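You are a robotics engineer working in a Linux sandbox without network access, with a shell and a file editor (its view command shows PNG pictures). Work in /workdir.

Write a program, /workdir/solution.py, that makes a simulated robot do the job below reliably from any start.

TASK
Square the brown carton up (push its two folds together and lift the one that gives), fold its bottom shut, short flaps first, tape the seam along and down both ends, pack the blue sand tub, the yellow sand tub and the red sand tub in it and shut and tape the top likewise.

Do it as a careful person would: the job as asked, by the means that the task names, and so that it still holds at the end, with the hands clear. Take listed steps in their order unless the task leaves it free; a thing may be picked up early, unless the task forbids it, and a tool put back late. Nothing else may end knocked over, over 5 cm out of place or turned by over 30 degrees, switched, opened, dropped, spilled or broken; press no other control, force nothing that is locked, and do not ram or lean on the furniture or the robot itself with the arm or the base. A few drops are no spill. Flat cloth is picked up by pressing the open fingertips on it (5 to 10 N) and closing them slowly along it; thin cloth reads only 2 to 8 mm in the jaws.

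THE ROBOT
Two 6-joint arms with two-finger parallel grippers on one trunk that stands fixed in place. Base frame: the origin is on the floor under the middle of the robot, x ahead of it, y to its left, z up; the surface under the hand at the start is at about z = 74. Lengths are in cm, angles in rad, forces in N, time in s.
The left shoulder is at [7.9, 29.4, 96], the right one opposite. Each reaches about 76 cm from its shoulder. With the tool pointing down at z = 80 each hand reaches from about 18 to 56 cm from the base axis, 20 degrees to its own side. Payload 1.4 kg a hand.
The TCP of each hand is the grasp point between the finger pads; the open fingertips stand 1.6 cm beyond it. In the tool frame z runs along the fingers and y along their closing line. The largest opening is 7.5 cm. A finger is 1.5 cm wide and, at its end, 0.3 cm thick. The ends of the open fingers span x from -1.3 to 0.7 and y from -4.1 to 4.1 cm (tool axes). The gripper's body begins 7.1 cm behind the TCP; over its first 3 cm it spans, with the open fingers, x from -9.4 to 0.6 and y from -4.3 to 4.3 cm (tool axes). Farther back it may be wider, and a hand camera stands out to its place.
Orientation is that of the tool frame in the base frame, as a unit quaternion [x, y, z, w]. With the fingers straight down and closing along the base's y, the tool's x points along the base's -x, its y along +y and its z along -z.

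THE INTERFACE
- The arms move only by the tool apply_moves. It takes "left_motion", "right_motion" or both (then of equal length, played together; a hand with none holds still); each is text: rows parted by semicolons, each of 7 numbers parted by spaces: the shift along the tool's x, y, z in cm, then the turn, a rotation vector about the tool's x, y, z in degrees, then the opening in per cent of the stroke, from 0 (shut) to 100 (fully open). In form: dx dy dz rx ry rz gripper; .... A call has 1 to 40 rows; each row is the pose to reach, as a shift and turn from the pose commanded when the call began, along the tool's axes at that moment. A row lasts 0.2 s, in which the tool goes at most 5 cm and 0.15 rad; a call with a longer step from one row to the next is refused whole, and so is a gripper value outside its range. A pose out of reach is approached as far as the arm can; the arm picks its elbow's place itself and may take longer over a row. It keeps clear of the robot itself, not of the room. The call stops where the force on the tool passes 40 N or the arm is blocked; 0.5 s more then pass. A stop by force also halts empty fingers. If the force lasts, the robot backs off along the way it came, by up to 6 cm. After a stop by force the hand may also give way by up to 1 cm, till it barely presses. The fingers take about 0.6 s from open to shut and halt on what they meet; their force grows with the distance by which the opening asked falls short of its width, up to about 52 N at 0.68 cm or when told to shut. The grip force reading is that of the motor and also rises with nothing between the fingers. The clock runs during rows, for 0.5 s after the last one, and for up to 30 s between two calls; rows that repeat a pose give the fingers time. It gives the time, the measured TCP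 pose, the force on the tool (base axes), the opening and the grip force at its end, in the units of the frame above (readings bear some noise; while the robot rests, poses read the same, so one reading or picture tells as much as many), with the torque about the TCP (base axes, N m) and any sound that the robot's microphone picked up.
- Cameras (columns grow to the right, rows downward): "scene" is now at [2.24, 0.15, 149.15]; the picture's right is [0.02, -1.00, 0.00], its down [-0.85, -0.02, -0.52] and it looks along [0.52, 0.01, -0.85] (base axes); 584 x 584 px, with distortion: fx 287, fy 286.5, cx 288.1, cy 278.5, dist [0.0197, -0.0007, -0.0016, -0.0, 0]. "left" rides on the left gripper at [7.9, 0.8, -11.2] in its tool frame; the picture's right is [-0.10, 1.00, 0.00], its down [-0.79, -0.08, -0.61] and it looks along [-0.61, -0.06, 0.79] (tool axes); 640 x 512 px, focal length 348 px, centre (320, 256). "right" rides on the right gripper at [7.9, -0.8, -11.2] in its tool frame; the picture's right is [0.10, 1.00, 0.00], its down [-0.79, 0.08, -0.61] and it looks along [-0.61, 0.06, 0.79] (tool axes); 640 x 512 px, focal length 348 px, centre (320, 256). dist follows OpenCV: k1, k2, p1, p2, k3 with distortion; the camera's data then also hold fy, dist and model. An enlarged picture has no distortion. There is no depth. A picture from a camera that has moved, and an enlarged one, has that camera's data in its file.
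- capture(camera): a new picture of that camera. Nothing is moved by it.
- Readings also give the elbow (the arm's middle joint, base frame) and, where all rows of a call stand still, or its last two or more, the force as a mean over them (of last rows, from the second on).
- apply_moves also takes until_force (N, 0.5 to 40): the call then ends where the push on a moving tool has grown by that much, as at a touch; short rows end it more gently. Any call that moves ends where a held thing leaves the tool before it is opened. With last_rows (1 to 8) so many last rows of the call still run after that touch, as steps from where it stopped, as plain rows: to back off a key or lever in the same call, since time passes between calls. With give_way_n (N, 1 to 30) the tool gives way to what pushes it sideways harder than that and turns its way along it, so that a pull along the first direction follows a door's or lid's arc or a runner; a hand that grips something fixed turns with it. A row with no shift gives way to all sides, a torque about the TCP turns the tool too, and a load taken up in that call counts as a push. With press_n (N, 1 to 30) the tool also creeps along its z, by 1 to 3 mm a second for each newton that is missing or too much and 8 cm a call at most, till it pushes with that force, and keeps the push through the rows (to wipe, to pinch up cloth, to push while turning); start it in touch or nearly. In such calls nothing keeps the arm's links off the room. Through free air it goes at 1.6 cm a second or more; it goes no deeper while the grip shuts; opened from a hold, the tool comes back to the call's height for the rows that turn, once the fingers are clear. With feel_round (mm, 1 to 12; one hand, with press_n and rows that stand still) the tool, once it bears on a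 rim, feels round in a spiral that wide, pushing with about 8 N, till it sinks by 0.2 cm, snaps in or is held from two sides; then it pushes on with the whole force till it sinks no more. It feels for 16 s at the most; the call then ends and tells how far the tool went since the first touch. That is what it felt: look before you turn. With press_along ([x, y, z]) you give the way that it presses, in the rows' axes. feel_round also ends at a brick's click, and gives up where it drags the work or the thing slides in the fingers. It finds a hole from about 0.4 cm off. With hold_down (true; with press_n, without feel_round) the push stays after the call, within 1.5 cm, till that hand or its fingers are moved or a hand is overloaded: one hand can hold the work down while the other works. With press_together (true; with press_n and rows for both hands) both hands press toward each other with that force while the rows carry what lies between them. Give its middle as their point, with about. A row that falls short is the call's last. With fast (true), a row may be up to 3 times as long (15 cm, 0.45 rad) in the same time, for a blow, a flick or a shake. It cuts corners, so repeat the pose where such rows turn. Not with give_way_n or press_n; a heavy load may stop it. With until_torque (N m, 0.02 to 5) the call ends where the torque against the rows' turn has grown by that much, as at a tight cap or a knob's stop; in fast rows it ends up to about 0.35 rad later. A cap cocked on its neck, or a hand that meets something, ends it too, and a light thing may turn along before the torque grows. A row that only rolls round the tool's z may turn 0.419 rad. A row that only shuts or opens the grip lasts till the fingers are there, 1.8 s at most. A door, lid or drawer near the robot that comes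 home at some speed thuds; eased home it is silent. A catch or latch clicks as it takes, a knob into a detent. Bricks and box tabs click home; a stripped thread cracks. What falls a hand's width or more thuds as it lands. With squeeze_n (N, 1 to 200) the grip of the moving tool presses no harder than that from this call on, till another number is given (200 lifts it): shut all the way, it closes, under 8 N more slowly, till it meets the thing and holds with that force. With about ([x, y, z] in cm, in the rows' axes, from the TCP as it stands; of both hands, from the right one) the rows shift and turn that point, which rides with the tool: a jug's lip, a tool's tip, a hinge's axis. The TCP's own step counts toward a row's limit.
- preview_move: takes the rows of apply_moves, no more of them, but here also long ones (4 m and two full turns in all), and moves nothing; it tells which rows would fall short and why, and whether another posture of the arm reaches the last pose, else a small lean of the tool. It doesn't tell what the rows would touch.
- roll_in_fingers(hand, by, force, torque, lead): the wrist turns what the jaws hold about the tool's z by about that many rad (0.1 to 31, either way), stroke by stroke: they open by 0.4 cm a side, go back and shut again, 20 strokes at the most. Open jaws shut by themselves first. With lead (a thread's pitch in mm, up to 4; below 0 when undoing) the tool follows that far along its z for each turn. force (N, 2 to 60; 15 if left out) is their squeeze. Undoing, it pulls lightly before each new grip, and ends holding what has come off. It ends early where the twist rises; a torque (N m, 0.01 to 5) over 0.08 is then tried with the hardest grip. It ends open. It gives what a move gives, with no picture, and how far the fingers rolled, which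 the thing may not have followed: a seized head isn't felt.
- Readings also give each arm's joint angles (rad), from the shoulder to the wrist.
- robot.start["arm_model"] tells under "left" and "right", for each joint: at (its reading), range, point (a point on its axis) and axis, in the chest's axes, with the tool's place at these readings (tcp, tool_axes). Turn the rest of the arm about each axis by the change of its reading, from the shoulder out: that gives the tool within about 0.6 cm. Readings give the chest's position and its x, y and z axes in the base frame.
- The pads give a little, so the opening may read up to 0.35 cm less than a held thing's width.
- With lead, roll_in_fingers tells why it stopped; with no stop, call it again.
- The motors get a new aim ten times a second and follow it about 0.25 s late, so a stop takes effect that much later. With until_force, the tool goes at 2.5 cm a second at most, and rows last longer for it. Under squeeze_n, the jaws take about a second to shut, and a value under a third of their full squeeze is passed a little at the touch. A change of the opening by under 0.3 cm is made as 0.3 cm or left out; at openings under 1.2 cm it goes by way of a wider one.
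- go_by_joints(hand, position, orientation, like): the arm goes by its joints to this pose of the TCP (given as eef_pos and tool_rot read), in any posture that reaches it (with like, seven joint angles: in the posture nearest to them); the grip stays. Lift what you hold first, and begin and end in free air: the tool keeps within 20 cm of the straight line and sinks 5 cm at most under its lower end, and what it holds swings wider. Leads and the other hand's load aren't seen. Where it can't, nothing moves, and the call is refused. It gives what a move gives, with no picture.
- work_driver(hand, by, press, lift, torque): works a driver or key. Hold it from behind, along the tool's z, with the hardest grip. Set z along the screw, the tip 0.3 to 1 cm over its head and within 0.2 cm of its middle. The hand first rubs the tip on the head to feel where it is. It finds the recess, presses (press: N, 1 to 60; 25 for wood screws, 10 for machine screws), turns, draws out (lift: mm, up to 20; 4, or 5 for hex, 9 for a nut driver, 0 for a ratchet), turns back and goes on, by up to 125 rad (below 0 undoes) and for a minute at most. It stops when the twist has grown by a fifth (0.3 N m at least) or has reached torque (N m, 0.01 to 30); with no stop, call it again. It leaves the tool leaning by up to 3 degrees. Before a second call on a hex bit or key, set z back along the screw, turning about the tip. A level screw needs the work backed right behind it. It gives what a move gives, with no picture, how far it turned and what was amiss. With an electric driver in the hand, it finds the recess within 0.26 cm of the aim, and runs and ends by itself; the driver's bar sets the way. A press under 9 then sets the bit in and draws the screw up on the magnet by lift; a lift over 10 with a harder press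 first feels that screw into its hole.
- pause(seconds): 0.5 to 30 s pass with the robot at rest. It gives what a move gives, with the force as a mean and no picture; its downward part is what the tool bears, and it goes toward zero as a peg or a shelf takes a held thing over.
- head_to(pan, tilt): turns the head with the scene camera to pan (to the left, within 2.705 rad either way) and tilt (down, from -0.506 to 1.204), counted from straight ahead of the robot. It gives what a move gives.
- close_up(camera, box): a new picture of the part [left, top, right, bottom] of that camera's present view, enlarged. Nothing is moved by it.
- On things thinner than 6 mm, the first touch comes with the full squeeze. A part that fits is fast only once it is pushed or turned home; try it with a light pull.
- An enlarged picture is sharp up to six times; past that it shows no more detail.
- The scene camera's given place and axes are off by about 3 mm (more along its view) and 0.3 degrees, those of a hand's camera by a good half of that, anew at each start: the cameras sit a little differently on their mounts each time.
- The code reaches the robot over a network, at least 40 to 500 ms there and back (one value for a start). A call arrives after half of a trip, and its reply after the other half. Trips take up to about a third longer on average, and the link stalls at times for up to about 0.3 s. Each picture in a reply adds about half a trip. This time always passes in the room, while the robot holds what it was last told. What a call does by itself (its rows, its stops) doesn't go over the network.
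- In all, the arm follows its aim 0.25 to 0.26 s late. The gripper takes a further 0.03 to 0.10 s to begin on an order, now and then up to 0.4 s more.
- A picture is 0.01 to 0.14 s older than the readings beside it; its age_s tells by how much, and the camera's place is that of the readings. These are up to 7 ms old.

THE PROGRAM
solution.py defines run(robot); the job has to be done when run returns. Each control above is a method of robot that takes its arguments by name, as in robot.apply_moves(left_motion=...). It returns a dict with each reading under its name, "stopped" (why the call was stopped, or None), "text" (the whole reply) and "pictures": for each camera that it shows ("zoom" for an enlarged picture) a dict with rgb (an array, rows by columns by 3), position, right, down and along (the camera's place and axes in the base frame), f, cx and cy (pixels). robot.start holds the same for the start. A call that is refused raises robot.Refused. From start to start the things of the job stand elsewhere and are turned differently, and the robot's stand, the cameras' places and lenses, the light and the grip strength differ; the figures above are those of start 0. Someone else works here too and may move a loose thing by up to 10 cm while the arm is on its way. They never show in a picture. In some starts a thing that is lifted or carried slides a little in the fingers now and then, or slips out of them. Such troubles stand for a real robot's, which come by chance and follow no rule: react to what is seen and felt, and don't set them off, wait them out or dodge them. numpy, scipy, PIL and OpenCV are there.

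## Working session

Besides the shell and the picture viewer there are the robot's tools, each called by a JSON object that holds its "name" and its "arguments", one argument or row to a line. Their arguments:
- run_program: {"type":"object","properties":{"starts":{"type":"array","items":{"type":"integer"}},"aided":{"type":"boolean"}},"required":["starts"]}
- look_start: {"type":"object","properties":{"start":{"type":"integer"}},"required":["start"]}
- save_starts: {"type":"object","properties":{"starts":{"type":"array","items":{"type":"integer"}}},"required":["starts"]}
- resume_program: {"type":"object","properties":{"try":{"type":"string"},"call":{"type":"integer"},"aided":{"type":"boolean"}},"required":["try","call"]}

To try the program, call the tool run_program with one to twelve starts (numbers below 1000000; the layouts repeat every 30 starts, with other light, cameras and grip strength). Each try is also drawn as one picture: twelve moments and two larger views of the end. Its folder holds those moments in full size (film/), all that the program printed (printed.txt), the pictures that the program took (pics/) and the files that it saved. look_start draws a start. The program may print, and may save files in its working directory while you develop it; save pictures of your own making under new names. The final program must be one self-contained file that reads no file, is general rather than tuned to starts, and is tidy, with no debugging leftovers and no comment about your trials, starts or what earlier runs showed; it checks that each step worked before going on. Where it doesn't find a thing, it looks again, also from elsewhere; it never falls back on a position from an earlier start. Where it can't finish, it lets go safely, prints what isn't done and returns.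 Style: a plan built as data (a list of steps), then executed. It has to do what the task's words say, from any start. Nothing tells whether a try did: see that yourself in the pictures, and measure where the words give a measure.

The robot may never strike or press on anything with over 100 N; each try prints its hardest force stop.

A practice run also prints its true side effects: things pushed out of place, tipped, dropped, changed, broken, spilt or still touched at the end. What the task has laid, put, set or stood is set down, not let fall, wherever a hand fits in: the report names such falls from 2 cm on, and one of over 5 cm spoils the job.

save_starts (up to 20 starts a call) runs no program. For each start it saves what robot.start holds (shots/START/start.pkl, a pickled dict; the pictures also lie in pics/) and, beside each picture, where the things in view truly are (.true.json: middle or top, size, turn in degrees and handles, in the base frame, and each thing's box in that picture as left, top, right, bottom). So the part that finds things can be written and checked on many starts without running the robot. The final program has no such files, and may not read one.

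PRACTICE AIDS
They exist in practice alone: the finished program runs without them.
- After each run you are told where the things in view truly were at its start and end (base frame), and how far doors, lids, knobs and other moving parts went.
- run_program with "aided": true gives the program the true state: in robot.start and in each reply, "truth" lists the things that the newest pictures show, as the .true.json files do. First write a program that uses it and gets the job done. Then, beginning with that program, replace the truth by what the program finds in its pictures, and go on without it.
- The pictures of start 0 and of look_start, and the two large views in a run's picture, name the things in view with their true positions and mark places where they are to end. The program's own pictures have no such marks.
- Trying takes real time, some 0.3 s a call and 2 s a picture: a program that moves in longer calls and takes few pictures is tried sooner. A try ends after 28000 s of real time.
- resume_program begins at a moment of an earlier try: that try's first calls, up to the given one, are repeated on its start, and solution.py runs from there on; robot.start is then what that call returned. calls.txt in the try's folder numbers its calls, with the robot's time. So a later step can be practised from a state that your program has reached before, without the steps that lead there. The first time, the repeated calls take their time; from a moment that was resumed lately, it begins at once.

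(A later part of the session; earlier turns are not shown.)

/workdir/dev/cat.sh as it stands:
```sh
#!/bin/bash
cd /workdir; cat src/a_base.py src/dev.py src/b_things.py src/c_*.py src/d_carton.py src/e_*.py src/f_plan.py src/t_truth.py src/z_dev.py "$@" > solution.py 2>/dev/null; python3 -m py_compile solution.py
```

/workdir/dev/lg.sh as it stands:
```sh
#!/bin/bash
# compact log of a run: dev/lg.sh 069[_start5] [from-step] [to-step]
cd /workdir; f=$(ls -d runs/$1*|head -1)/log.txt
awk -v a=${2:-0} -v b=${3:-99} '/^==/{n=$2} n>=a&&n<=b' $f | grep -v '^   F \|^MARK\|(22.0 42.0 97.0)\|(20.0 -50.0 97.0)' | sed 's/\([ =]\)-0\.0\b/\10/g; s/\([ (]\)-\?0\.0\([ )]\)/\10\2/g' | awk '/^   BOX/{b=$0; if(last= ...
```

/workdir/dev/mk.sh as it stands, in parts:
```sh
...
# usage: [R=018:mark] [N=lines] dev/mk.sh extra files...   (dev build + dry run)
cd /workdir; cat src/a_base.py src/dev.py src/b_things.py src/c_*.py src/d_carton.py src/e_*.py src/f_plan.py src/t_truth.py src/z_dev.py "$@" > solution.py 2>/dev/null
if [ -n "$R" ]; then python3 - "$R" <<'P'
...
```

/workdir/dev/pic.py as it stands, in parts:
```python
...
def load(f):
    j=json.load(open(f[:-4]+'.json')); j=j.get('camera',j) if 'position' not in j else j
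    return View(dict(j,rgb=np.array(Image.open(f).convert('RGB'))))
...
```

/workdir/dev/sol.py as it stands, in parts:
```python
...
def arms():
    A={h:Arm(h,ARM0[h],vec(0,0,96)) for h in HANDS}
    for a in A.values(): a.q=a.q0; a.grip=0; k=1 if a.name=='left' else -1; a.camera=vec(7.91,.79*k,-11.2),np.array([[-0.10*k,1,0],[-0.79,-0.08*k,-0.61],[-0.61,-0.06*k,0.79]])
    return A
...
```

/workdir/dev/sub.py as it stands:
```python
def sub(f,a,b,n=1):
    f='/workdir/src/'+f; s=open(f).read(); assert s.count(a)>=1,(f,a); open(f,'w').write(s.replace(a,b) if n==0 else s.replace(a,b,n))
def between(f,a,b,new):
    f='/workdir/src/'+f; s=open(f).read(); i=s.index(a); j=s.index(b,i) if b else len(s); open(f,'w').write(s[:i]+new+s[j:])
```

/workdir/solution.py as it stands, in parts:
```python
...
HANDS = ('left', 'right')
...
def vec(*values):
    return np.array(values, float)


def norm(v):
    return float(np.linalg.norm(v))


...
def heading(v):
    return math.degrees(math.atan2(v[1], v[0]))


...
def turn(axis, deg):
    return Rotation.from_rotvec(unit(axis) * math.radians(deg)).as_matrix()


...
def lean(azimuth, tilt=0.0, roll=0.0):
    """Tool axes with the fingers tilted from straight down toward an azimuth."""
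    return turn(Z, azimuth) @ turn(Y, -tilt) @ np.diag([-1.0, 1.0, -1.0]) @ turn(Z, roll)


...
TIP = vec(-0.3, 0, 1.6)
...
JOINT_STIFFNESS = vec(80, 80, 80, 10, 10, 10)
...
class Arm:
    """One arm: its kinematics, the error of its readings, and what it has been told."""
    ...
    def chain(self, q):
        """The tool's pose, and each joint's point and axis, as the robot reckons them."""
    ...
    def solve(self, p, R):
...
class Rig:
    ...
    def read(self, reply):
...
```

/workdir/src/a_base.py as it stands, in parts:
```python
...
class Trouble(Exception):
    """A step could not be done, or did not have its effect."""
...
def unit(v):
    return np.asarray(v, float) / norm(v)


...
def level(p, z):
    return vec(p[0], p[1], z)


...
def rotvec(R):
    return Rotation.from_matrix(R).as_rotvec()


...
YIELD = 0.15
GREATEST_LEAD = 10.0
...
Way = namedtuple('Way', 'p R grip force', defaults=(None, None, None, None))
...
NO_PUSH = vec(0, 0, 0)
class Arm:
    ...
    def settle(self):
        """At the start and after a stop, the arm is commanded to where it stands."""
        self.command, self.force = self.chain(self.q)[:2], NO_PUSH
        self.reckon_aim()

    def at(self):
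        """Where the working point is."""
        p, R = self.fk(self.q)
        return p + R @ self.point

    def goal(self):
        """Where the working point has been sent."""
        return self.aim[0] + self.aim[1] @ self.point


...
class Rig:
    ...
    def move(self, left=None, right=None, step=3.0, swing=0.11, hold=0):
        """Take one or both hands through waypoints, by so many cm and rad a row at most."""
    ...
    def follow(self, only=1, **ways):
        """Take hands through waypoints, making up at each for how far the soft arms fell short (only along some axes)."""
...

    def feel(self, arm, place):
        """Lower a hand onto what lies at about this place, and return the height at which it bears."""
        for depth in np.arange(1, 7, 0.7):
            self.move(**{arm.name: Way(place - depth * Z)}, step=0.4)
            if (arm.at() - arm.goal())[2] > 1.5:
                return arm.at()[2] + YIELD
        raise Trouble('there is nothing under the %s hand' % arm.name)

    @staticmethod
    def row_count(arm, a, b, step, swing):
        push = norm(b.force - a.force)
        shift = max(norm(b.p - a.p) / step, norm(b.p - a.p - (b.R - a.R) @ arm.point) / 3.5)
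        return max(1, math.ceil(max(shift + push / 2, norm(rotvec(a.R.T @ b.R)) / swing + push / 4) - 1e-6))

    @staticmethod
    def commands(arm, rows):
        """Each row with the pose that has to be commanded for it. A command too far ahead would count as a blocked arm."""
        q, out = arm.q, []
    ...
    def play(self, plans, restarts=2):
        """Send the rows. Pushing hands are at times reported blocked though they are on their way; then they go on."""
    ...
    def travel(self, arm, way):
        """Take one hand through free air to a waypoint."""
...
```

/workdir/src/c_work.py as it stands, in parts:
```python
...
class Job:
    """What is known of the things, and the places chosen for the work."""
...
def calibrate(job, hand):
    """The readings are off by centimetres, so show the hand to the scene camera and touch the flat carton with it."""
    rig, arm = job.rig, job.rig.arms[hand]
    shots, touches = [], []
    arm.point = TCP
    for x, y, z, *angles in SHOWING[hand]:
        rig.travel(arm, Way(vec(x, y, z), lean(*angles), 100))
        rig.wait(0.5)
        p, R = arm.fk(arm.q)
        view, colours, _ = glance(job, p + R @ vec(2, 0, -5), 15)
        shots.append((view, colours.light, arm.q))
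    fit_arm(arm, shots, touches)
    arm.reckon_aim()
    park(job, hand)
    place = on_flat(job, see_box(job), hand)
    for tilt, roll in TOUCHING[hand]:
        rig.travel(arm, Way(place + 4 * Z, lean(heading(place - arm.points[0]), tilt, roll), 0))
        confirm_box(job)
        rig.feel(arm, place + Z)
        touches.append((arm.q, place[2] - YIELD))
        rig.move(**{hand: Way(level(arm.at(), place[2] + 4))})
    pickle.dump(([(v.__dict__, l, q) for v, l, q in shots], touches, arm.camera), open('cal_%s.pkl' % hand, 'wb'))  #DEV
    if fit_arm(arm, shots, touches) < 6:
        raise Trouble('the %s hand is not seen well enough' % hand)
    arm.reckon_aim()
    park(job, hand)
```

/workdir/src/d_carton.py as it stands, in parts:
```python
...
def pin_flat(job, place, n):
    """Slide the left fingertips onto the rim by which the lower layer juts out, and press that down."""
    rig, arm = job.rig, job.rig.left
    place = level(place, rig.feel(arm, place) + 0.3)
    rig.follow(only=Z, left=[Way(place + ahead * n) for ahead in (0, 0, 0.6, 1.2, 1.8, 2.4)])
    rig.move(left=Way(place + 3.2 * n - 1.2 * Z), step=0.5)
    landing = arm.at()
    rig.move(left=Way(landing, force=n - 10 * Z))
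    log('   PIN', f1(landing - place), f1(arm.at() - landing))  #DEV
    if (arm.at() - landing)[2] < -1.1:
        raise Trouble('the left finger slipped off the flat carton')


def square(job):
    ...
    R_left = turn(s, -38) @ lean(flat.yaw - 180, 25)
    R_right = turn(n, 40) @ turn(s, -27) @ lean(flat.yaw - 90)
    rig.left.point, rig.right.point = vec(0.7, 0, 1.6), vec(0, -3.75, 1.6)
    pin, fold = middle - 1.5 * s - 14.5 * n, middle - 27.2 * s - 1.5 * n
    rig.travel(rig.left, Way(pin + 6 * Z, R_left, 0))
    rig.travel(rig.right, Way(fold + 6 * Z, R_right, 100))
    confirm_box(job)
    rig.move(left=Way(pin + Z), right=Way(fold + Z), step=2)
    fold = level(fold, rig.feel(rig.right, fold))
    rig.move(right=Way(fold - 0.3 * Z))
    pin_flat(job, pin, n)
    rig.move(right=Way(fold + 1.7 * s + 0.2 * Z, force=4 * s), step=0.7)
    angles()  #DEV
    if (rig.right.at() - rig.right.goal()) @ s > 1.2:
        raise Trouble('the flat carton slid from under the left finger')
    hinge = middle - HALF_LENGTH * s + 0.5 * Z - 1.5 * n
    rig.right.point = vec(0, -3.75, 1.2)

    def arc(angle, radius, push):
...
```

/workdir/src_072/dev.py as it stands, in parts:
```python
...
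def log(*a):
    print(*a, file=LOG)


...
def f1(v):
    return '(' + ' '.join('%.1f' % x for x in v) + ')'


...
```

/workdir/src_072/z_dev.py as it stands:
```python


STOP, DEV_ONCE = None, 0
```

```bash
cd /workdir; cat > tmp/q.py <<'E'
import pickle,numpy as np
g={'__name__':'lib'}; exec(open('solution.py').read(),g); globals().update({k:v for k,v in g.items() if k[:2]!='__'})
st=pickle.load(open('shots/28/start.pkl','rb'))
A={h:Arm(h,st['arm_model'][h],vec(0,0,96)) for h in HANDS}
def show(h,p,R,P):
    a=A[h]; a.q=a.q0
    q,m=a.solve(p-R@P,R)
    p1,R1,pts,ax=a.chain(q); J=np.cross(ax,p-pts).T/100
    C=J@np.diag(1/JOINT_STIFFNESS)@J.T*100
    F=np.linalg.solve(C,-Z)
    print(h,np.round(p,1),'free %.1f N/cm'%(1/C[2,2]),'stuck F/cm',np.round(F,1),round(norm(F),1))
for (x,y) in ((37.4,-6.6),(37.4,-14),(37.4,-21),(42,-19)):
    show('left',vec(x,y,74.3),turn(Y,-38)@lean(-90,25),vec(0.7,0,1.6))
for (x,y) in ((50.9,-32),(50.9,-46),(56,-46)):
    show('right',vec(x,y,74.3),turn(X,40)@turn(Y,-27)@lean(0),vec(0,-3.75,1.6))
show('right',vec(36,-45,74),lean(-20,30),TIP)
for t,r in ((58,-70),(47,0)):
  for p in (vec(41,1,75),vec(50,-12,75)): show('left',p,lean(heading(p-A['left'].points[0]),t,r),TIP)
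for t,r in ((47,0),(20,0)):
  for p in (vec(41,-20,75),vec(52,-33,75)): show('right',p,lean(heading(p-A['right'].points[0]),t,r),TIP)
E
./py tmp/q.py; grep -h -A12 '^== 4' runs/074_start{6,2,23}/log.txt | grep '^t' | cut -c1-120
```

```text
left [37.4 -6.6 74.3] free 1.7 N/cm stuck F/cm [ 5.  -3.3 -6.9] 9.2
left [ 37.4 -14.   74.3] free 1.5 N/cm stuck F/cm [ 3.4 -2.7 -4.8] 6.5
left [ 37.4 -21.   74.3] free 1.3 N/cm stuck F/cm [ 2.3 -2.2 -3.5] 4.8
left [ 42.  -19.   74.3] free 1.3 N/cm stuck F/cm [ 2.7 -2.3 -3.7] 5.1
right [ 50.9 -32.   74.3] free 2.6 N/cm stuck F/cm [ 2.4  1.3 -4.8] 5.6
right [ 50.9 -46.   74.3] free 2.5 N/cm stuck F/cm [ 1.4  0.5 -3.4] 3.7
right [ 56.  -46.   74.3] free 2.1 N/cm stuck F/cm [ 1.3  0.4 -2.8] 3.1
right [ 36. -45.  74.] free 3.8 N/cm stuck F/cm [  7.1  -3.1 -16.3] 18.1
left [41.  1. 75.] free 1.3 N/cm stuck F/cm [ 6.  -6.9 -7.8] 12.0
left [ 50. -12.  75.] free 1.0 N/cm stuck F/cm [ 6.2 -7.3 -6.6] 11.6
left [41.  1. 75.] free 1.7 N/cm stuck F/cm [  7.1  -5.8 -10.9] 14.2
left [ 50. -12.  75.] free 1.2 N/cm stuck F/cm [ 3.7 -3.5 -5. ] 7.2
right [ 41. -20.  75.] free 2.1 N/cm stuck F/cm [ 12.4   3.5 -17.2] 21.5
right [ 52. -33.  75.] free 1.7 N/cm stuck F/cm [  8.9  -0.6 -10.5] 13.8
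right [ 41. -20.  75.] free 4.3 N/cm stuck F/cm [ 3.   0.9 -8.9] 9.4
right [ 52. -33.  75.] free 2.9 N/cm stuck F/cm [ 2.  -0.1 -5. ] 5.4
t208 l (38.0 -21.7 80.0) e(0.0 -0.2 0.7) w0.0 
t214 r (52.3 -46.7 80.0) e(0.1 0.0 0.5) w7.5 
t216 l (38.0 -21.7 75.0) e(0.1 -0.5 0.7) w0.0 r (52.3 -46.7 75.0) e(0.3 -0.0 0.8) w7.5 
t217 r (52.3 -46.7 73.0) e(0.3 -0.1 1.5) w7.5 
t217 r (52.3 -46.7 74.4) e(0.1 0.1 0.4) w7.5 
t218 l (38.0 -21.7 73.0) e(0.2 -0.5 1.4) w0.0 
t219 l (38.0 -21.7 72.3) e(0.2 -0.6 2.1) w0.0 
t202 l (42.2 -18.8 80.0) e(-0.2 -0.2 1.0) w0.0 
t207 r (54.5 -44.9 80.0) e(-0.0 -0.3 0.3) w7.5 
t209 l (42.2 -18.8 75.0) e(-0.0 -0.3 0.9) w0.0 r (54.5 -44.9 75.0) e(0.1 -0.4 0.3) w7.5 
t210 r (54.5 -44.9 73.0) e(0.2 -0.3 1.5) w7.5 
t210 r (54.5 -44.9 74.4) e(0.2 -0.2 0.2) w7.5 
t211 l (42.2 -18.8 73.0) e(0.0 -0.4 1.4) w0.0 
t212 l (42.2 -18.8 72.3) e(0.1 -0.5 2.0) w0.0 
t208 l (37.1 -24.6 80.0) e(0.0 -0.3 0.7) w0.0 
t213 r (49.9 -50.4 80.0) e(-0.3 -0.2 0.5) w7.5 
t215 l (37.1 -24.6 75.0) e(0.1 -0.3 0.7) w0.0 r (49.9 -50.4 75.0) e(-0.2 -0.4 0.6) w7.5 
t216 r (49.9 -50.4 73.0) e(-0.1 -0.3 1.4) w7.5 
t217 r (49.9 -50.4 72.3) e(-0.2 -0.4 2.1) w7.5 
t218 r (49.9 -50.4 74.2) e(-0.1 -0.2 0.5) w7.5 
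t219 l (37.1 -24.6 73.0) e(0.3 -0.4 1.1) w0.0 
t220 l (37.1 -24.6 72.3) e(0.3 -0.6 1.8) w0.0 
```

```bash
cd /workdir; cat > tmp/e.py <<'E'
from sub import *
sub('a_base.py',"np.arange(1, 7, 0.7)","np.arange(0.7, 7, 0.5)")
E
./py tmp/e.py; cat > tmp/o.py <<'E'
def run(robot):
    job = Job(robot); rig = job.rig
    def show(t):
        log(t, *['%s cmd-read %s %s' % (h, f1(a.command[0] - a.chain(a.q)[0]), f1(np.degrees(rotvec(a.command[1] @ a.chain(a.q)[1].T)))) for h, a in rig.arms.items()])
    rig.travel(rig.left, Way(vec(35, 20, 85), lean(-10, 50), 0)); rig.travel(rig.right, Way(vec(42, -52, 88), lean(-20, 30), 0))
    rig.move(left=Way(vec(35, 20, 75)), right=Way(vec(42, -25, 82)), step=1.6); rig.move(right=Way(vec(42, -25, 75.5)), step=0.6)
    rig.move(left=Way(force=-6 * Z), right=Way(force=-7 * Z)); show('touch')
    d = unit(rig.left.command[0] - rig.left.chain(rig.left.q)[0])
    try: rig.play({rig.left: [(Way(rig.left.goal(), rig.left.aim[1], 0, NO_PUSH), (rig.left.command[0] + k * d, rig.left.command[1])) for k in range(1, 20)],
              rig.right: [(Way(rig.right.goal(), rig.right.aim[1], 0, NO_PUSH), rig.right.command)] * 19}, 0)
    except Trouble as t: log(t)
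    rig.move(left=Way(rig.left.goal() + 8 * Z), right=Way(rig.right.goal() + 8 * Z)); show('after')
E
dev/cat.sh tmp/o.py
```

```text
(no output)
```

{"name": "run_program", "arguments": {
  "starts": [7],
  "aided": true
}}

```text
start 7: the program crashed; ended at 15 s after 3 calls; force stops 1, the hardest at 40 N; side effects: none; picture: runs/076_start7/film.png
truly, at the start (base frame, cm): blue sand tub middle [48.8, 14.2, 76.5], turned -99.0 degrees; brown carton inside top [38.5, -17.4, 81.8], turned -100.0 degrees; yellow sand tub middle [53.1, 5.4, 76.5], turned -62.0 degrees; red sand tub middle [58.0, 14.1, 76.5], turned -92.0 degrees; brown carton left bottom flap middle [35.1, -13.2, 74.8], turned to 0.0 degrees (shut 90.0, open 0.0); brown carton front bottom flap middle [34.1, -16.6, 74.2], turned to 0.0 degrees (shut 90.0, open 0.0); brown carton left wall middle [43.5, -14.7, 74.8], turned to 2.0 degrees (shut 90.0, open 0.0); brown carton back bottom flap middle [31.4, -31.3, 75.1], turned to 0.0 degrees (shut 90.0, open 0.0); brown carton left top flap middle [51.8, -16.3, 74.8], turned to 0.0 degrees (shut 90.0, open 0.0); brown carton back wall middle [40.2, -32.9, 75.1], turned to 178.0 degrees (shut 90.0, open 0.0); folded yellow t-shirt middle [46.8, 35.8, 77.1], turned -89.0 degrees; brown carton front top flap middle [51.6, -19.8, 74.2], turned to 0.0 degrees (shut 90.0, open 0.0); folded yellow t-shirt middle [47.9, 35.1, 75.0], turned -91.0 degrees; brown carton back top flap middle [48.9, -34.5, 75.1], turned to 0.0 degrees (shut 90.0, open 0.0); order tray middle [53.5, 10.3, 74.6], turned -80.0 degrees; white dish middle [67.5, 38.0, 75.1], turned -90.0 degrees
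truly, at the end (base frame, cm): blue sand tub middle [48.8, 14.2, 76.5], turned -99.0 degrees; brown carton inside top [38.5, -17.4, 81.8], turned -100.0 degrees; yellow sand tub middle [53.1, 5.4, 76.5], turned -62.0 degrees; red sand tub middle [58.0, 14.1, 76.5], turned -92.0 degrees; brown carton back wall middle [40.2, -32.9, 75.1], turned to 178.0 degrees (shut 90.0, open 0.0); brown carton back bottom flap middle [31.4, -31.3, 75.1], turned to 0.0 degrees (shut 90.0, open 0.0); brown carton back top flap middle [48.9, -34.5, 75.1], turned to 0.0 degrees (shut 90.0, open 0.0); brown carton left wall middle [43.5, -14.7, 74.8], turned to 2.0 degrees (shut 90.0, open 0.0); brown carton front bottom flap middle [34.1, -16.6, 74.2], turned to 0.0 degrees (shut 90.0, open 0.0); brown carton front top flap middle [51.6, -19.8, 74.2], turned to 0.0 degrees (shut 90.0, open 0.0); brown carton left bottom flap middle [35.1, -13.2, 74.8], turned to 0.0 degrees (shut 90.0, open 0.0); brown carton left top flap middle [51.8, -16.3, 74.8], turned to 0.0 degrees (shut 90.0, open 0.0); folded yellow t-shirt middle [47.9, 35.1, 75.0], turned -91.0 degrees; folded yellow t-shirt middle [46.8, 35.8, 77.1], turned -89.0 degrees; order tray middle [53.5, 10.3, 74.6], turned -80.0 degrees; red tape gun middle [58.1, -51.0, 76.9], turned -2.0 degrees
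truly, parts that move: brown carton left bottom flap turns from 90 (shut) to 0 (open) degrees: 0 at the start, 0 to 0 on the way, 0 at the end; brown carton front bottom flap turns from 90 (shut) to 0 (open) degrees: 0 at the start, 0 to 0 on the way, 0 at the end; brown carton left wall turns from 90 (shut) to 0 (open) degrees: 2 at the start, 2 to 2 on the way, 2 at the end; brown carton back bottom flap turns from 90 (shut) to 0 (open) degrees: 0 at the start, 0 to 0 on the way, 0 at the end; brown carton left top flap turns from 90 (shut) to 0 (open) degrees: 0 at the start, 0 to 0 on the way, 0 at the end; brown carton back wall turns from 90 (shut) to 0 (open) degrees: 178 at the start, 178 to 178 on the way, 178 at the end; brown carton front top flap turns from 90 (shut) to 0 (open) degrees: 0 at the start, 0 to 0 on the way, 0 at the end; brown carton back top flap turns from 90 (shut) to 0 (open) degrees: 0 at the start, 0 to 0 on the way, 0 at the end
Traceback (most recent call last):
  File "solution.py", line 2210, in run
    rig.move(left=Way(vec(35, 20, 75)), right=Way(vec(42, -25, 82)), step=1.6); rig.move(right=Way(vec(42, -25, 75.5)), step=0.6)
    ~~~~~~~~^^^^^^^^^^^^^^^^^^^^^^^^^^^^^^^^^^^^^^^^^^^^^^^^^^^^^^^^^^^^^^^^^^
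  File "solution.py", line 322, in move
    self.play(self.divided({arm: self.commands(arm, r + r[-1:] * hold) for arm, r in rows.items()}))
    ~~~~~~~~~^^^^^^^^^^^^^^^^^^^^^^^^^^^^^^^^^^^^^^^^^^^^^^^^^^^^^^^^^^^^^^^^^^^^^^^^^^^^^^^^^^^^^^^
  File "solution.py", line 401, in play
    raise Trouble('a move was stopped: %s' % (reply['stopped'] or 'out of reach'))
<run_path>.Trouble: a move was stopped: stopped in row 18 (left hand): the force on the tool passed its limit at 40 N (the readings are from after the stop); the commanded pose is now the measured one
```

```bash
cd /workdir; cat runs/076_start7/log.txt | cut -c1-300
```

```text
t6 l (35.0 20.0 85.0) e(-0.0 0.1 0.2) w0.0 
t11 r (42.0 -52.0 88.0) e(-0.1 0.1 -0.2) w0.0 
t15 l (35.0 20.0 75.0) e(0.1 -0.1 0.9) w0.0 r (42.0 -25.0 82.0) e(-0.0 -2.0 0.3) w0.0 stopped in row 18 (left hand): the force on the tool passed its limit at 40 N (the readings are from after the stop); the commanded pose is now the measured one
```

```bash
cd /workdir
cat > tmp/e.py <<'E'
from sub import *
between('a_base.py','    def feel(','''    @staticmethod
    def row_count''','''    def feel(self, arm, place):
        """From just above a surface, lower a hand by a slowly growing push, and return the height at which it bears."""
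        for _ in range(5):
            self.move(**{arm.name: [Way(place, force=-push * Z) for push in np.linspace(0, 7, 11)]}, step=0.6)
            sunk, place = (place - arm.at())[2], level(place, arm.at()[2])
            if sunk < 0.5:
                return place[2] + YIELD
        raise Trouble('there is nothing under the %s hand' % arm.name)

''')
sub('c_work.py',"rig.move(**{hand: Way(level(arm.at(), place[2] + 4))})","rig.move(**{hand: [Way(arm.at(), force=NO_PUSH), Way(level(arm.at(), place[2] + 4))]})")
sub('d_carton.py','''    place = level(place, rig.feel(arm, place) + 0.3)
    rig.follow(only=Z, left=[Way(place + ahead * n) for''','''    place = level(place, rig.feel(arm, place + 0.7 * Z) + 0.3)
    rig.follow(only=Z, left=[Way(place + ahead * n, force=NO_PUSH) for''')
sub('d_carton.py','''    fold = level(fold, rig.feel(rig.right, fold))
    rig.move(right=Way(fold - 0.3 * Z))
''','''    fold = level(fold, rig.feel(rig.right, fold + 0.7 * Z))
    rig.move(right=Way(fold - 0.3 * Z, force=NO_PUSH))
''')
E
./py tmp/e.py; echo "STOP, DEV_ONCE = None, 3" > tmp/o.py; dev/mk.sh tmp/o.py
```

```text
The carton is packed and taped.
DRY OK arms gap 1.7 time 897 cpu 14.4
```

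{"name": "run_program", "arguments": {
  "starts": [5,6,2,23],
  "aided": true
}}

```text
start 5: the program ran to its end; ended at 1131 s after 529 calls; force stops 0; side effects: none; picture: runs/077_start5/film.png
truly, at the start (base frame, cm): brown carton middle [42.8, -6.4, 74.2], turned -90.0 degrees; blue sand tub middle [47.8, 23.9, 76.5], turned -122.0 degrees; brown carton inside top [38.3, -6.4, 81.8], turned -90.0 degrees; yellow sand tub middle [48.4, 14.1, 76.5], turned -85.0 degrees; red sand tub middle [56.2, 20.2, 76.5], turned -116.0 degrees; brown carton left bottom flap middle [34.3, -2.9, 74.8], turned to 0.0 degrees (shut 90.0, open 0.0); brown carton front bottom flap middle [33.9, -6.4, 74.2], turned to 0.0 degrees (shut 90.0, open 0.0); brown carton back bottom flap middle [34.0, -21.4, 75.1], turned to 0.0 degrees (shut 90.0, open 0.0); brown carton left wall middle [42.8, -2.9, 74.8], turned to 2.0 degrees (shut 90.0, open 0.0); brown carton back wall middle [42.9, -21.4, 75.1], turned to 178.0 degrees (shut 90.0, open 0.0); brown carton left top flap middle [51.3, -2.8, 74.8], turned to 0.0 degrees (shut 90.0, open 0.0); brown carton front top flap middle [51.7, -6.3, 74.2], turned to 0.0 degrees (shut 90.0, open 0.0); order tray middle [50.6, 18.4, 74.6], turned -104.0 degrees; brown carton back top flap middle [51.7, -21.3, 75.1], turned to 0.0 degrees (shut 90.0, open 0.0); folded yellow t-shirt middle [46.8, 45.8, 77.1], turned -89.0 degrees; folded yellow t-shirt middle [47.9, 45.1, 75.0], turned -91.0 degrees
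truly, at the end (base frame, cm): brown carton middle [53.5, -11.5, 79.3], turned -89.0 degrees; red sand tub middle [45.1, -17.6, 76.8], turned 133.0 degrees; folded yellow t-shirt middle [46.8, 45.8, 77.1], turned -89.0 degrees; folded yellow t-shirt middle [47.9, 45.1, 75.0], turned -91.0 degrees; tea towel middle [47.7, -63.9, 76.1], its own corners [[36.5, -64.5, 74.1], [45.6, -68.7, 74.1], [60.5, -66.2, 74.1], [46.2, -66.6, 79.9]], 20% lying open; red tape gun middle [51.7, -39.8, 76.9], turned 64.0 degrees; brown carton right wall middle [45.9, -23.0, 79.2], turned to 88.3 degrees (shut 90.0, open 0.0); brown carton right top flap middle [45.8, -19.1, 84.0], turned to 88.1 degrees (shut 90.0, open 0.0); order tray middle [50.6, 18.4, 74.6], turned -104.0 degrees; brown carton back top flap middle [40.9, -12.0, 87.0], turned to 46.0 degrees (shut 90.0, open 0.0)
truly, parts that move: brown carton left bottom flap turns from 90 (shut) to 0 (open) degrees: 0 at the start, -0.1 to 145.4 on the way, 89.7 at the end; brown carton front bottom flap turns from 90 (shut) to 0 (open) degrees: 0 at the start, -35 to 90.3 on the way, 89.9 at the end; brown carton back bottom flap turns from 90 (shut) to 0 (open) degrees: 0 at the start, -19.9 to 90.3 on the way, 90 at the end; brown carton left wall turns from 90 (shut) to 0 (open) degrees: 2 at the start, 2 to 135 on the way, 88.3 at the end; brown carton back wall turns from 90 (shut) to 0 (open) degrees: 178 at the start, 45 to 178 on the way, 91.7 at the end; brown carton left top flap turns from 90 (shut) to 0 (open) degrees: 0 at the start, 0 to 124.6 on the way, 85 at the end; brown carton front top flap turns from 90 (shut) to 0 (open) degrees: 0 at the start, -22 to 25 on the way, -6.1 at the end; brown carton back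 top flap turns from 90 (shut) to 0 (open) degrees: 0 at the start, -34.1 to 81.1 on the way, 46 at the end
Trouble with "fold the far top flap": the left hand cannot reach its place.
Trouble with "fold the far top flap": the left hand cannot reach its place.

start 6: the program ran to its end; ended at 1282 s after 613 calls; force stops 0; side effects: none; picture: runs/077_start6/film.png
truly, at the start (base frame, cm): brown carton middle [46.3, -19.6, 74.2], turned -61.0 degrees; blue sand tub middle [49.0, 15.4, 76.5], turned -114.0 degrees; brown carton inside top [42.4, -21.8, 81.8], turned -61.0 degrees; yellow sand tub middle [50.9, 5.8, 76.5], turned -77.0 degrees; red sand tub middle [57.8, 12.9, 76.5], turned -107.0 degrees; brown carton left bottom flap middle [37.2, -20.6, 74.8], turned to 0.0 degrees (shut 90.0, open 0.0); brown carton front bottom flap middle [38.5, -23.9, 74.2], turned to 0.0 degrees (shut 90.0, open 0.0); brown carton left wall middle [44.6, -16.5, 74.8], turned to 2.0 degrees (shut 90.0, open 0.0); brown carton back bottom flap middle [45.7, -37.0, 75.1], turned to 0.0 degrees (shut 90.0, open 0.0); brown carton left top flap middle [52.1, -12.5, 74.8], turned to 0.0 degrees (shut 90.0, open 0.0); order tray middle [52.5, 10.4, 74.6], turned -95.0 degrees; brown carton front top flap middle [54.1, -15.4, 74.2], turned to 0.0 degrees (shut 90.0, open 0.0); brown carton back wall middle [53.5, -32.8, 75.1], turned to 178.0 degrees (shut 90.0, open 0.0); brown carton back top flap middle [61.3, -28.5, 75.1], turned to 0.0 degrees (shut 90.0, open 0.0); folded yellow t-shirt middle [51.8, 35.8, 77.1], turned -89.0 degrees; folded yellow t-shirt middle [52.9, 35.1, 75.0], turned -91.0 degrees
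truly, at the end (base frame, cm): red sand tub middle [50.1, -27.8, 76.8], turned -150.0 degrees; brown carton back wall middle [40.7, -26.9, 79.2], turned to 91.1 degrees (shut 90.0, open 0.0); folded yellow t-shirt middle [51.8, 35.8, 77.1], turned -89.0 degrees; brown carton back top flap middle [43.6, -24.5, 84.3], turned to 90.2 degrees (shut 90.0, open 0.0); folded yellow t-shirt middle [52.9, 35.1, 75.0], turned -91.0 degrees; brown carton right top flap middle [51.2, -27.7, 83.9], turned to 89.9 degrees (shut 90.0, open 0.0); brown carton back bottom flap middle [43.6, -24.5, 74.2], turned to 90.0 degrees (shut 90.0, open 0.0); brown carton left top flap middle [42.0, -16.2, 83.9], turned to 89.9 degrees (shut 90.0, open 0.0); brown carton right wall middle [53.6, -30.7, 79.2], turned to 88.9 degrees (shut 90.0, open 0.0)
truly, parts that move: brown carton left bottom flap turns from 90 (shut) to 0 (open) degrees: 0 at the start, 0 to 146.3 on the way, 89.7 at the end; brown carton front bottom flap turns from 90 (shut) to 0 (open) degrees: 0 at the start, -34.9 to 90.3 on the way, 89.9 at the end; brown carton left wall turns from 90 (shut) to 0 (open) degrees: 2 at the start, 2 to 135 on the way, 88.9 at the end; brown carton back bottom flap turns from 90 (shut) to 0 (open) degrees: 0 at the start, -20.3 to 90.3 on the way, 90 at the end; brown carton left top flap turns from 90 (shut) to 0 (open) degrees: 0 at the start, 0 to 128.5 on the way, 89.9 at the end; brown carton front top flap turns from 90 (shut) to 0 (open) degrees: 0 at the start, -22.5 to 90.3 on the way, 90.3 at the end; brown carton back wall turns from 90 (shut) to 0 (open) degrees: 178 at the start, 45 to 178 on the way, 91.1 at the end; brown carton back top flap turns from 90 (shut) to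 0 (open) degrees: 0 at the start, -34.3 to 90.3 on the way, 90.2 at the end
The carton is packed and taped.

start 2: the program ran to its end; ended at 571 s after 282 calls; force stops 0; side effects: none; picture: runs/077_start2/film.png
truly, at the start (base frame, cm): blue sand tub middle [49.7, 15.9, 76.5], turned -125.0 degrees; brown carton inside top [47.1, -18.6, 81.8], turned -82.0 degrees; yellow sand tub middle [49.7, 6.1, 76.5], turned -88.0 degrees; red sand tub middle [57.8, 11.7, 76.5], turned -119.0 degrees; brown carton front bottom flap middle [42.7, -19.2, 74.2], turned to 0.0 degrees (shut 90.0, open 0.0); brown carton left bottom flap middle [42.6, -15.7, 74.8], turned to 0.0 degrees (shut 90.0, open 0.0); brown carton back bottom flap middle [44.7, -34.1, 75.1], turned to 0.0 degrees (shut 90.0, open 0.0); brown carton left wall middle [51.0, -14.6, 74.8], turned to 2.0 degrees (shut 90.0, open 0.0); brown carton back wall middle [53.5, -32.9, 75.1], turned to 178.0 degrees (shut 90.0, open 0.0); brown carton left top flap middle [59.4, -13.4, 74.8], turned to 0.0 degrees (shut 90.0, open 0.0); brown carton front top flap middle [60.3, -16.8, 74.2], turned to 0.0 degrees (shut 90.0, open 0.0); folded yellow t-shirt middle [56.8, 35.8, 77.1], turned -89.0 degrees; brown carton back top flap middle [62.3, -31.7, 75.1], turned to 0.0 degrees (shut 90.0, open 0.0); folded yellow t-shirt middle [57.9, 35.1, 75.0], turned -91.0 degrees; order tray middle [52.2, 10.2, 74.6], turned -107.0 degrees
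truly, at the end (base frame, cm): brown carton middle [41.3, -21.4, 86.6], turned -81.0 degrees; blue sand tub middle [49.7, 15.9, 76.5], turned -125.0 degrees; brown carton inside top [48.8, -20.2, 91.1], turned -81.0 degrees; yellow sand tub middle [49.7, 6.1, 76.5], turned -88.0 degrees; red sand tub middle [57.8, 11.7, 76.5], turned -119.0 degrees; brown carton front bottom flap middle [40.5, -21.5, 95.5], turned to -11.0 degrees (shut 90.0, open 0.0); brown carton right bottom flap middle [50.4, -28.8, 93.7], turned to 51.6 degrees (shut 90.0, open 0.0); brown carton right wall middle [50.6, -31.8, 86.6], turned to 86.1 degrees (shut 90.0, open 0.0); folded yellow t-shirt middle [56.8, 35.8, 77.1], turned -89.0 degrees; brown carton front top flap middle [41.3, -21.4, 77.8], turned to -0.0 degrees (shut 90.0, open 0.0); brown carton right top flap middle [50.6, -31.8, 78.2], turned to 0.0 degrees (shut 90.0, open 0.0); folded yellow t-shirt middle [57.9, 35.1, 75.0], turned -91.0 degrees
truly, parts that move: brown carton front bottom flap turns from 90 (shut) to 0 (open) degrees: 0 at the start, -34.9 to 0.1 on the way, -11 at the end; brown carton left bottom flap turns from 90 (shut) to 0 (open) degrees: 0 at the start, 0 to 94.9 on the way, 50.9 at the end; brown carton back bottom flap turns from 90 (shut) to 0 (open) degrees: 0 at the start, -24.7 to 24.3 on the way, -10 at the end; brown carton left wall turns from 90 (shut) to 0 (open) degrees: 2 at the start, 2 to 135 on the way, 86.1 at the end; brown carton back wall turns from 90 (shut) to 0 (open) degrees: 178 at the start, 45 to 178 on the way, 93.9 at the end; brown carton left top flap turns from 90 (shut) to 0 (open) degrees: 0 at the start, 0 to 0 on the way, 0 at the end; brown carton front top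 flap turns from 90 (shut) to 0 (open) degrees: 0 at the start, -1.6 to 4.1 on the way, -0 at the end; brown carton back top flap turns from 90 (shut) to 0 (open) degrees: 0 at the start, 0 to 4.2 on the way, 1.7 at the end
Trouble with "fold the short bottom flaps": the left hand cannot reach its place.
Trouble with "fold the short bottom flaps": the left hand cannot reach its place.
Trouble with "fold the short bottom flaps": the left hand cannot reach its place.

start 23: the program ran to its end; ended at 871 s after 432 calls; force stops 0; side effects: none; picture: runs/077_start23/film.png
truly, at the start (base frame, cm): brown carton middle [41.4, -25.7, 74.2], turned -85.0 degrees; blue sand tub middle [49.1, 4.8, 76.5], turned -113.0 degrees; brown carton inside top [36.9, -26.0, 81.8], turned -85.0 degrees; yellow sand tub middle [51.3, -4.8, 76.5], turned -75.0 degrees; red sand tub middle [58.0, 2.5, 76.5], turned -106.0 degrees; brown carton left bottom flap middle [32.6, -22.9, 74.8], turned to 0.0 degrees (shut 90.0, open 0.0); brown carton front bottom flap middle [32.5, -26.4, 74.2], turned to 0.0 degrees (shut 90.0, open 0.0); brown carton left wall middle [41.0, -22.2, 74.8], turned to 2.0 degrees (shut 90.0, open 0.0); brown carton left top flap middle [49.5, -21.4, 74.8], turned to 0.0 degrees (shut 90.0, open 0.0); brown carton front top flap middle [50.2, -24.9, 74.2], turned to 0.0 degrees (shut 90.0, open 0.0); folded yellow t-shirt middle [46.8, 25.8, 77.1], turned -89.0 degrees; brown carton back bottom flap middle [33.8, -41.4, 75.1], turned to 0.0 degrees (shut 90.0, open 0.0); brown carton back wall middle [42.7, -40.6, 75.1], turned to 178.0 degrees (shut 90.0, open 0.0); folded yellow t-shirt middle [47.9, 25.1, 75.0], turned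 -91.0 degrees; brown carton back top flap middle [51.5, -39.8, 75.1], turned to 0.0 degrees (shut 90.0, open 0.0); order tray middle [52.8, -0.2, 74.6], turned -94.0 degrees
truly, at the end (base frame, cm): brown carton middle [54.0, -22.6, 79.2], turned -86.0 degrees; blue sand tub middle [46.9, -23.1, 76.5], turned 5.0 degrees; yellow sand tub middle [55.0, -2.5, 76.5], turned -65.0 degrees; red sand tub middle [58.0, 2.5, 76.5], turned -106.0 degrees; brown carton right top flap middle [47.2, -34.5, 87.7], turned to 0.0 degrees (shut 90.0, open 0.0); brown carton back top flap middle [38.0, -24.2, 88.1], turned to -10.7 degrees (shut 90.0, open 0.0); folded yellow t-shirt middle [46.8, 25.8, 77.1], turned -89.0 degrees; brown carton right wall middle [47.2, -34.5, 79.2], turned to 88.1 degrees (shut 90.0, open 0.0); brown carton back wall middle [38.7, -24.2, 79.2], turned to 91.9 degrees (shut 90.0, open 0.0); folded yellow t-shirt middle [47.9, 25.1, 75.0], turned -91.0 degrees; red tape gun middle [51.6, -52.1, 76.9], turned 49.0 degrees; brown carton right bottom flap middle [46.8, -30.7, 74.6], turned to 89.8 degrees (shut 90.0, open 0.0); brown carton back bottom flap middle [42.5, -23.9, 74.2], turned to 90.0 degrees (shut 90.0, open 0.0); brown carton front top flap middle [54.5, -22.6, 88.1], turned to -7.8 degrees (shut 90.0, open 0.0)
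truly, parts that move: brown carton left bottom flap turns from 90 (shut) to 0 (open) degrees: 0 at the start, 0 to 145.3 on the way, 89.8 at the end; brown carton front bottom flap turns from 90 (shut) to 0 (open) degrees: 0 at the start, -34.8 to 90.3 on the way, 90.1 at the end; brown carton left wall turns from 90 (shut) to 0 (open) degrees: 2 at the start, 2 to 135 on the way, 88.1 at the end; brown carton left top flap turns from 90 (shut) to 0 (open) degrees: 0 at the start, 0 to 1.1 on the way, 1 at the end; brown carton front top flap turns from 90 (shut) to 0 (open) degrees: 0 at the start, -23 to 25.4 on the way, -7.8 at the end; brown carton back bottom flap turns from 90 (shut) to 0 (open) degrees: 0 at the start, -19.5 to 90.3 on the way, 90 at the end; brown carton back wall turns from 90 (shut) to 0 (open) degrees: 178 at the start, 45 to 178 on the way, 91.9 at the end; brown carton back top flap turns from 90 (shut) to 0 (open) degrees: 0 at the start, -34 to 4.7 on the way, -10.7 at the end
Trouble with "pack the yellow tub": there is no place to pass the yellow tub.
Trouble with "pack the yellow tub": there is no place to pass the yellow tub.
Trouble with "pack the yellow tub": there is no place to pass the yellow tub.
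```

```bash
cd /workdir; echo "## 5"; dev/lg.sh 077_start5 22 22 | cut -c1-200 | head -14; echo "## 2"; dev/lg.sh 077_start2 5 7 | grep -v '^t[0-9]* [lr] ([^F]*w[0-9.]* $' | cut -c1-200| head -26; echo "## 23"; dev/lg.sh 077_start23 17 18 | grep -v '^t[0-9]* [lr] ([^F]*w[0-9.]* $'| cut -c1-200 | head -24; grep SPOTS runs/077*/log.txt; for s in 5 6 2 23; do grep -h 'PIN\|lean' runs/077_start$s/log.txt | tr '\n' ' '; echo; done
```

```text
## 5
== 22 fold the far top flap
t1095 l (53.5 5.2 90.9) e(0 0.2 0.3) w4.2 
   CONFIRM (0 0.0 -0.1 0.3) misfit 0.02 gain 0.00
t1097 l (53.6 -1.6 89.2) e(-0.1 0.1 0) w4.2 
t1098 l (53.6 -1.6 89.2) e(-0.1 0 0.0) w0.3 
UNREACHABLE left [48.5 -1.8 85.2] [ 0.47  0.95  2.17 -1.54  0.69 -1.44] -0.025
TROUBLE the left hand cannot reach its place [('fold_long_flap', 1488), ('move', 322), ('commands', 359)]
   ANG Bbf=90 Btf=46 Bw=92 fbf=90 ftf=-6 lbf=90 ltf=85 lw=88 rbf=90 rtf=88 rw=88 [53.4, -11.5, 79.2] -89.0 90
t1100 l (53.5 -1.6 89.3) e(0 0.1 0) w3.0 
t1101 l (53.5 0.9 89.9) e(0 0.1 -0.3) w3.0 
t1102 l (53.5 3.3 90.5) e(-0.1 0.1 -0.6) w3.0 
t1103 l (53.4 5.7 91.1) e(0.1 0 -0.4) w3.0 
   BOX upright (45.9 -11.3 91.2 91.5 44.0 -8.0 88.0 88.0) misfit 0.02 err (0.2 0.5 0.1) yaw 0.2 skew 88
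   ANG Bbf=90 Btf=46 Bw=92 fbf=90 ftf=-6 lbf=90 ltf=85 lw=88 rbf=90 rtf=88 rw=88 [53.4, -11.5, 79.3] -89.0 90
## 2
== 5 stand the carton bottom up
   CONFIRM (0.1 0 0 0.3) misfit 0.04 gain 0.00
   BOX bottom up (48.2 -20.5 100.9 87.8 0 0.0 0 0.0) misfit 0.03 0.09 err (-0.2 0.4 0) yaw 0.5 skew 88
   ANG Bbf=8 Btf=1 Bw=92 fbf=-0 ftf=1 lbf=0 ltf=0 lw=88 rbf=0 rtf=0 rw=88 [40.8, -22.0, 86.6] -80.0 90
== 6 spread the long bottom flaps
   CONFIRM (0 0.0 0.1 0.3) misfit 0.07 gain 0.00
t328 l (36.1 -16.2 96.6) e(0.2 0.1 0.3) F(-3.7 -0.7 -2.6)lag(-2.9 -0.1 -3.5) w0.2 r (57.8 -14.1 97.0) e(-0.4 -0.2 0.5) F(4.1 0.8 -2.9)lag(2.1 -0.1 -1.1) w0.0 
   ANG Bbf=-20 Btf=3 Bw=93 fbf=-35 ftf=-2 lbf=0 ltf=0 lw=87 rbf=0 rtf=0 rw=87 [41.4, -21.9, 86.7] -80.0 90
   BOX bottom up (48.3 -20.7 100.3 87.3 -12.0 -4.0 0 0.0) misfit 0.03 err (-0.3 0.5 0) yaw 0.6 skew 87
   ANG Bbf=-5 Btf=1 Bw=93 fbf=-11 ftf=0 lbf=0 ltf=0 lw=87 rbf=0 rtf=0 rw=87 [41.0, -22.1, 86.6] -80.0 90
== 7 fold the short bottom flaps
   extras {'left': 0, 'right': 0}
   CONFIRM (0 0 0.1 0) misfit 0.05 gain 0.00
UNREACHABLE left [ 48.2 -16.1  93.1] [0.86 1.19 0.3  1.02 1.67 0.07] -0.109
TROUBLE the left hand cannot reach its place [('fold_short_flaps', 1438), ('follow', 329), ('move', 322), ('commands', 359)]
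   ANG Bbf=-5 Btf=1 Bw=93 fbf=-11 ftf=-0 lbf=95 ltf=0 lw=87 rbf=88 rtf=0 rw=87 [40.6, -21.6, 86.6] -81.0 90
   BOX bottom up (47.9 -20.0 99.7 86.6 -12.0 -4.0 48.0 48.0) misfit 0.04 err (-0.3 0.4 0) yaw 0.6 skew 87
   ANG Bbf=-5 Btf=1 Bw=93 fbf=-11 ftf=-0 lbf=50 ltf=0 lw=87 rbf=52 rtf=0 rw=87 [40.5, -21.3, 86.6] -81.0 90
FAILED 7 fold the short bottom flaps
== 6 spread the long bottom flaps
   CONFIRM (0 0.0 0 0.6) misfit 0.09 gain 0.00
t417 l (35.8 -15.5 96.6) e(0 -0.1 0.5) F(-3.7 -0.6 -2.6)lag(-2.7 0.2 -3.7) w0.2 r (57.6 -13.8 97.0) e(-0.1 -0.2 0.7) F(4.1 0.7 -2.9)lag(1.9 -0.2 -1.2) w0.0 
   ANG Bbf=-23 Btf=4 Bw=93 fbf=-35 ftf=-1 lbf=50 ltf=0 lw=87 rbf=52 rtf=0 rw=87 [40.8, -21.3, 86.7] -81.0 90
   BOX bottom up (47.8 -20.2 99.2 85.8 -12.0 -8.0 48.0 48.0) misfit 0.03 err (-0.3 0.4 0) yaw 0.5 skew 86
   ANG Bbf=-8 Btf=1 Bw=94 fbf=-11 ftf=0 lbf=50 ltf=0 lw=86 rbf=52 rtf=0 rw=86 [40.5, -21.3, 86.6] -81.0 90
== 7 fold the short bottom flaps
## 23
== 17 pack the blue tub
   SEEN yellow sand tub (53.9 -2.2) err (-1.1 0.3)
   SEEN red sand tub (56.7 2.7) err (-1.3 0.2)
   SEEN blue sand tub (48.0 4.9) err (-1.1 0.1)
   direct blue -1
   pass blue left (48.0 4.9 78.6) (36.7 0 78.2)
   HAND blue (0 0.3 0)
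   SEEN blue sand tub (37.2 -0.5) err (-0.9 0.1)
   direct blue 2.479926986932574
   HAND blue (0.2 -0.3 0)
   CONFIRM (0 -0.1 0 -0.5) misfit 0.05 gain 0.00
   CARTON (46.4 -23.4 79.3) yaw 94 roll 0 pitch 0 a 88
   TUB [46.9, -23.1, 76.5] 0
   BOX upright (45.4 -23.4 94.4 92.2 -12.0 -8.0 0 0.0) misfit 0.04 err (-0.9 0 0.1) yaw 0.3 skew 88
   ANG Bbf=90 Btf=-11 Bw=92 fbf=90 ftf=-8 lbf=90 ltf=1 lw=88 rbf=90 rtf=0 rw=88 [54.0, -22.6, 79.2] -86.0 90
   PACKED blue 7.7
== 18 pack the yellow tub
   SEEN red sand tub (56.7 2.7) err (-1.3 0.2)
   SEEN yellow sand tub (53.9 -2.2) err (-1.1 0.3)
   direct yellow 0.266278993020124
TROUBLE there is no place to pass the yellow tub [('pack', 1730), ('fetch_tub', 1720), ('pass_tub', 1704)]
   ANG Bbf=90 Btf=-11 Bw=92 fbf=90 ftf=-8 lbf=90 ltf=1 lw=88 rbf=90 rtf=0 rw=88 [54.0, -22.6, 79.2] -86.0 90
   BOX upright (45.4 -23.3 94.5 92.0 -12.0 -8.0 0 0.0) misfit 0.04 err (-1.0 0 0.1) yaw 0.4 skew 88
   ANG Bbf=90 Btf=-11 Bw=92 fbf=90 ftf=-8 lbf=90 ltf=1 lw=88 rbf=90 rtf=0 rw=88 [54.0, -22.6, 79.2] -86.0 90
runs/077_start2/log.txt:SPOTS 39.7 -85.5 (56.7 -16.9 74.0) (50.2 -20.5 74.0) (50.7 -20.5 74.0)
runs/077_start23/log.txt:SPOTS 29.2 -96.0 (52.0 -22.5 74.0) (46.0 -23.0 74.0) (48.0 -24.0 74.0)
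runs/077_start5/log.txt:SPOTS 30.2 -75.5 (52.0 -5.1 74.0) (46.0 -11.3 74.0) (48.0 -11.3 74.0)
runs/077_start6/log.txt:SPOTS 36.2 -74.0 (53.2 -19.0 74.0) (46.7 -20.5 74.0) (48.0 -20.5 74.0)
   lean left (25, 0) 0.2    lean right (25, 0) 0.2    PIN (3.5 -0.6 0.0) (-0.3 -0.1 -0.4) 
   lean left (33, 0) 0.2    lean right (25, 0) 0.2    PIN (3.1 -0.4 0.1) (-0.3 -0.1 -0.4) 
   lean left (45, -85) 0.2    lean right (25, 0) 0.2    PIN (3.2 -0.6 0.1) (-0.2 -0.0 -0.3) 
   lean left (45, -85) 0.2    lean right (25, 0) 0.2    PIN (3.1 -0.7 0.0) (-0.2 -0.0 -0.3) 
```

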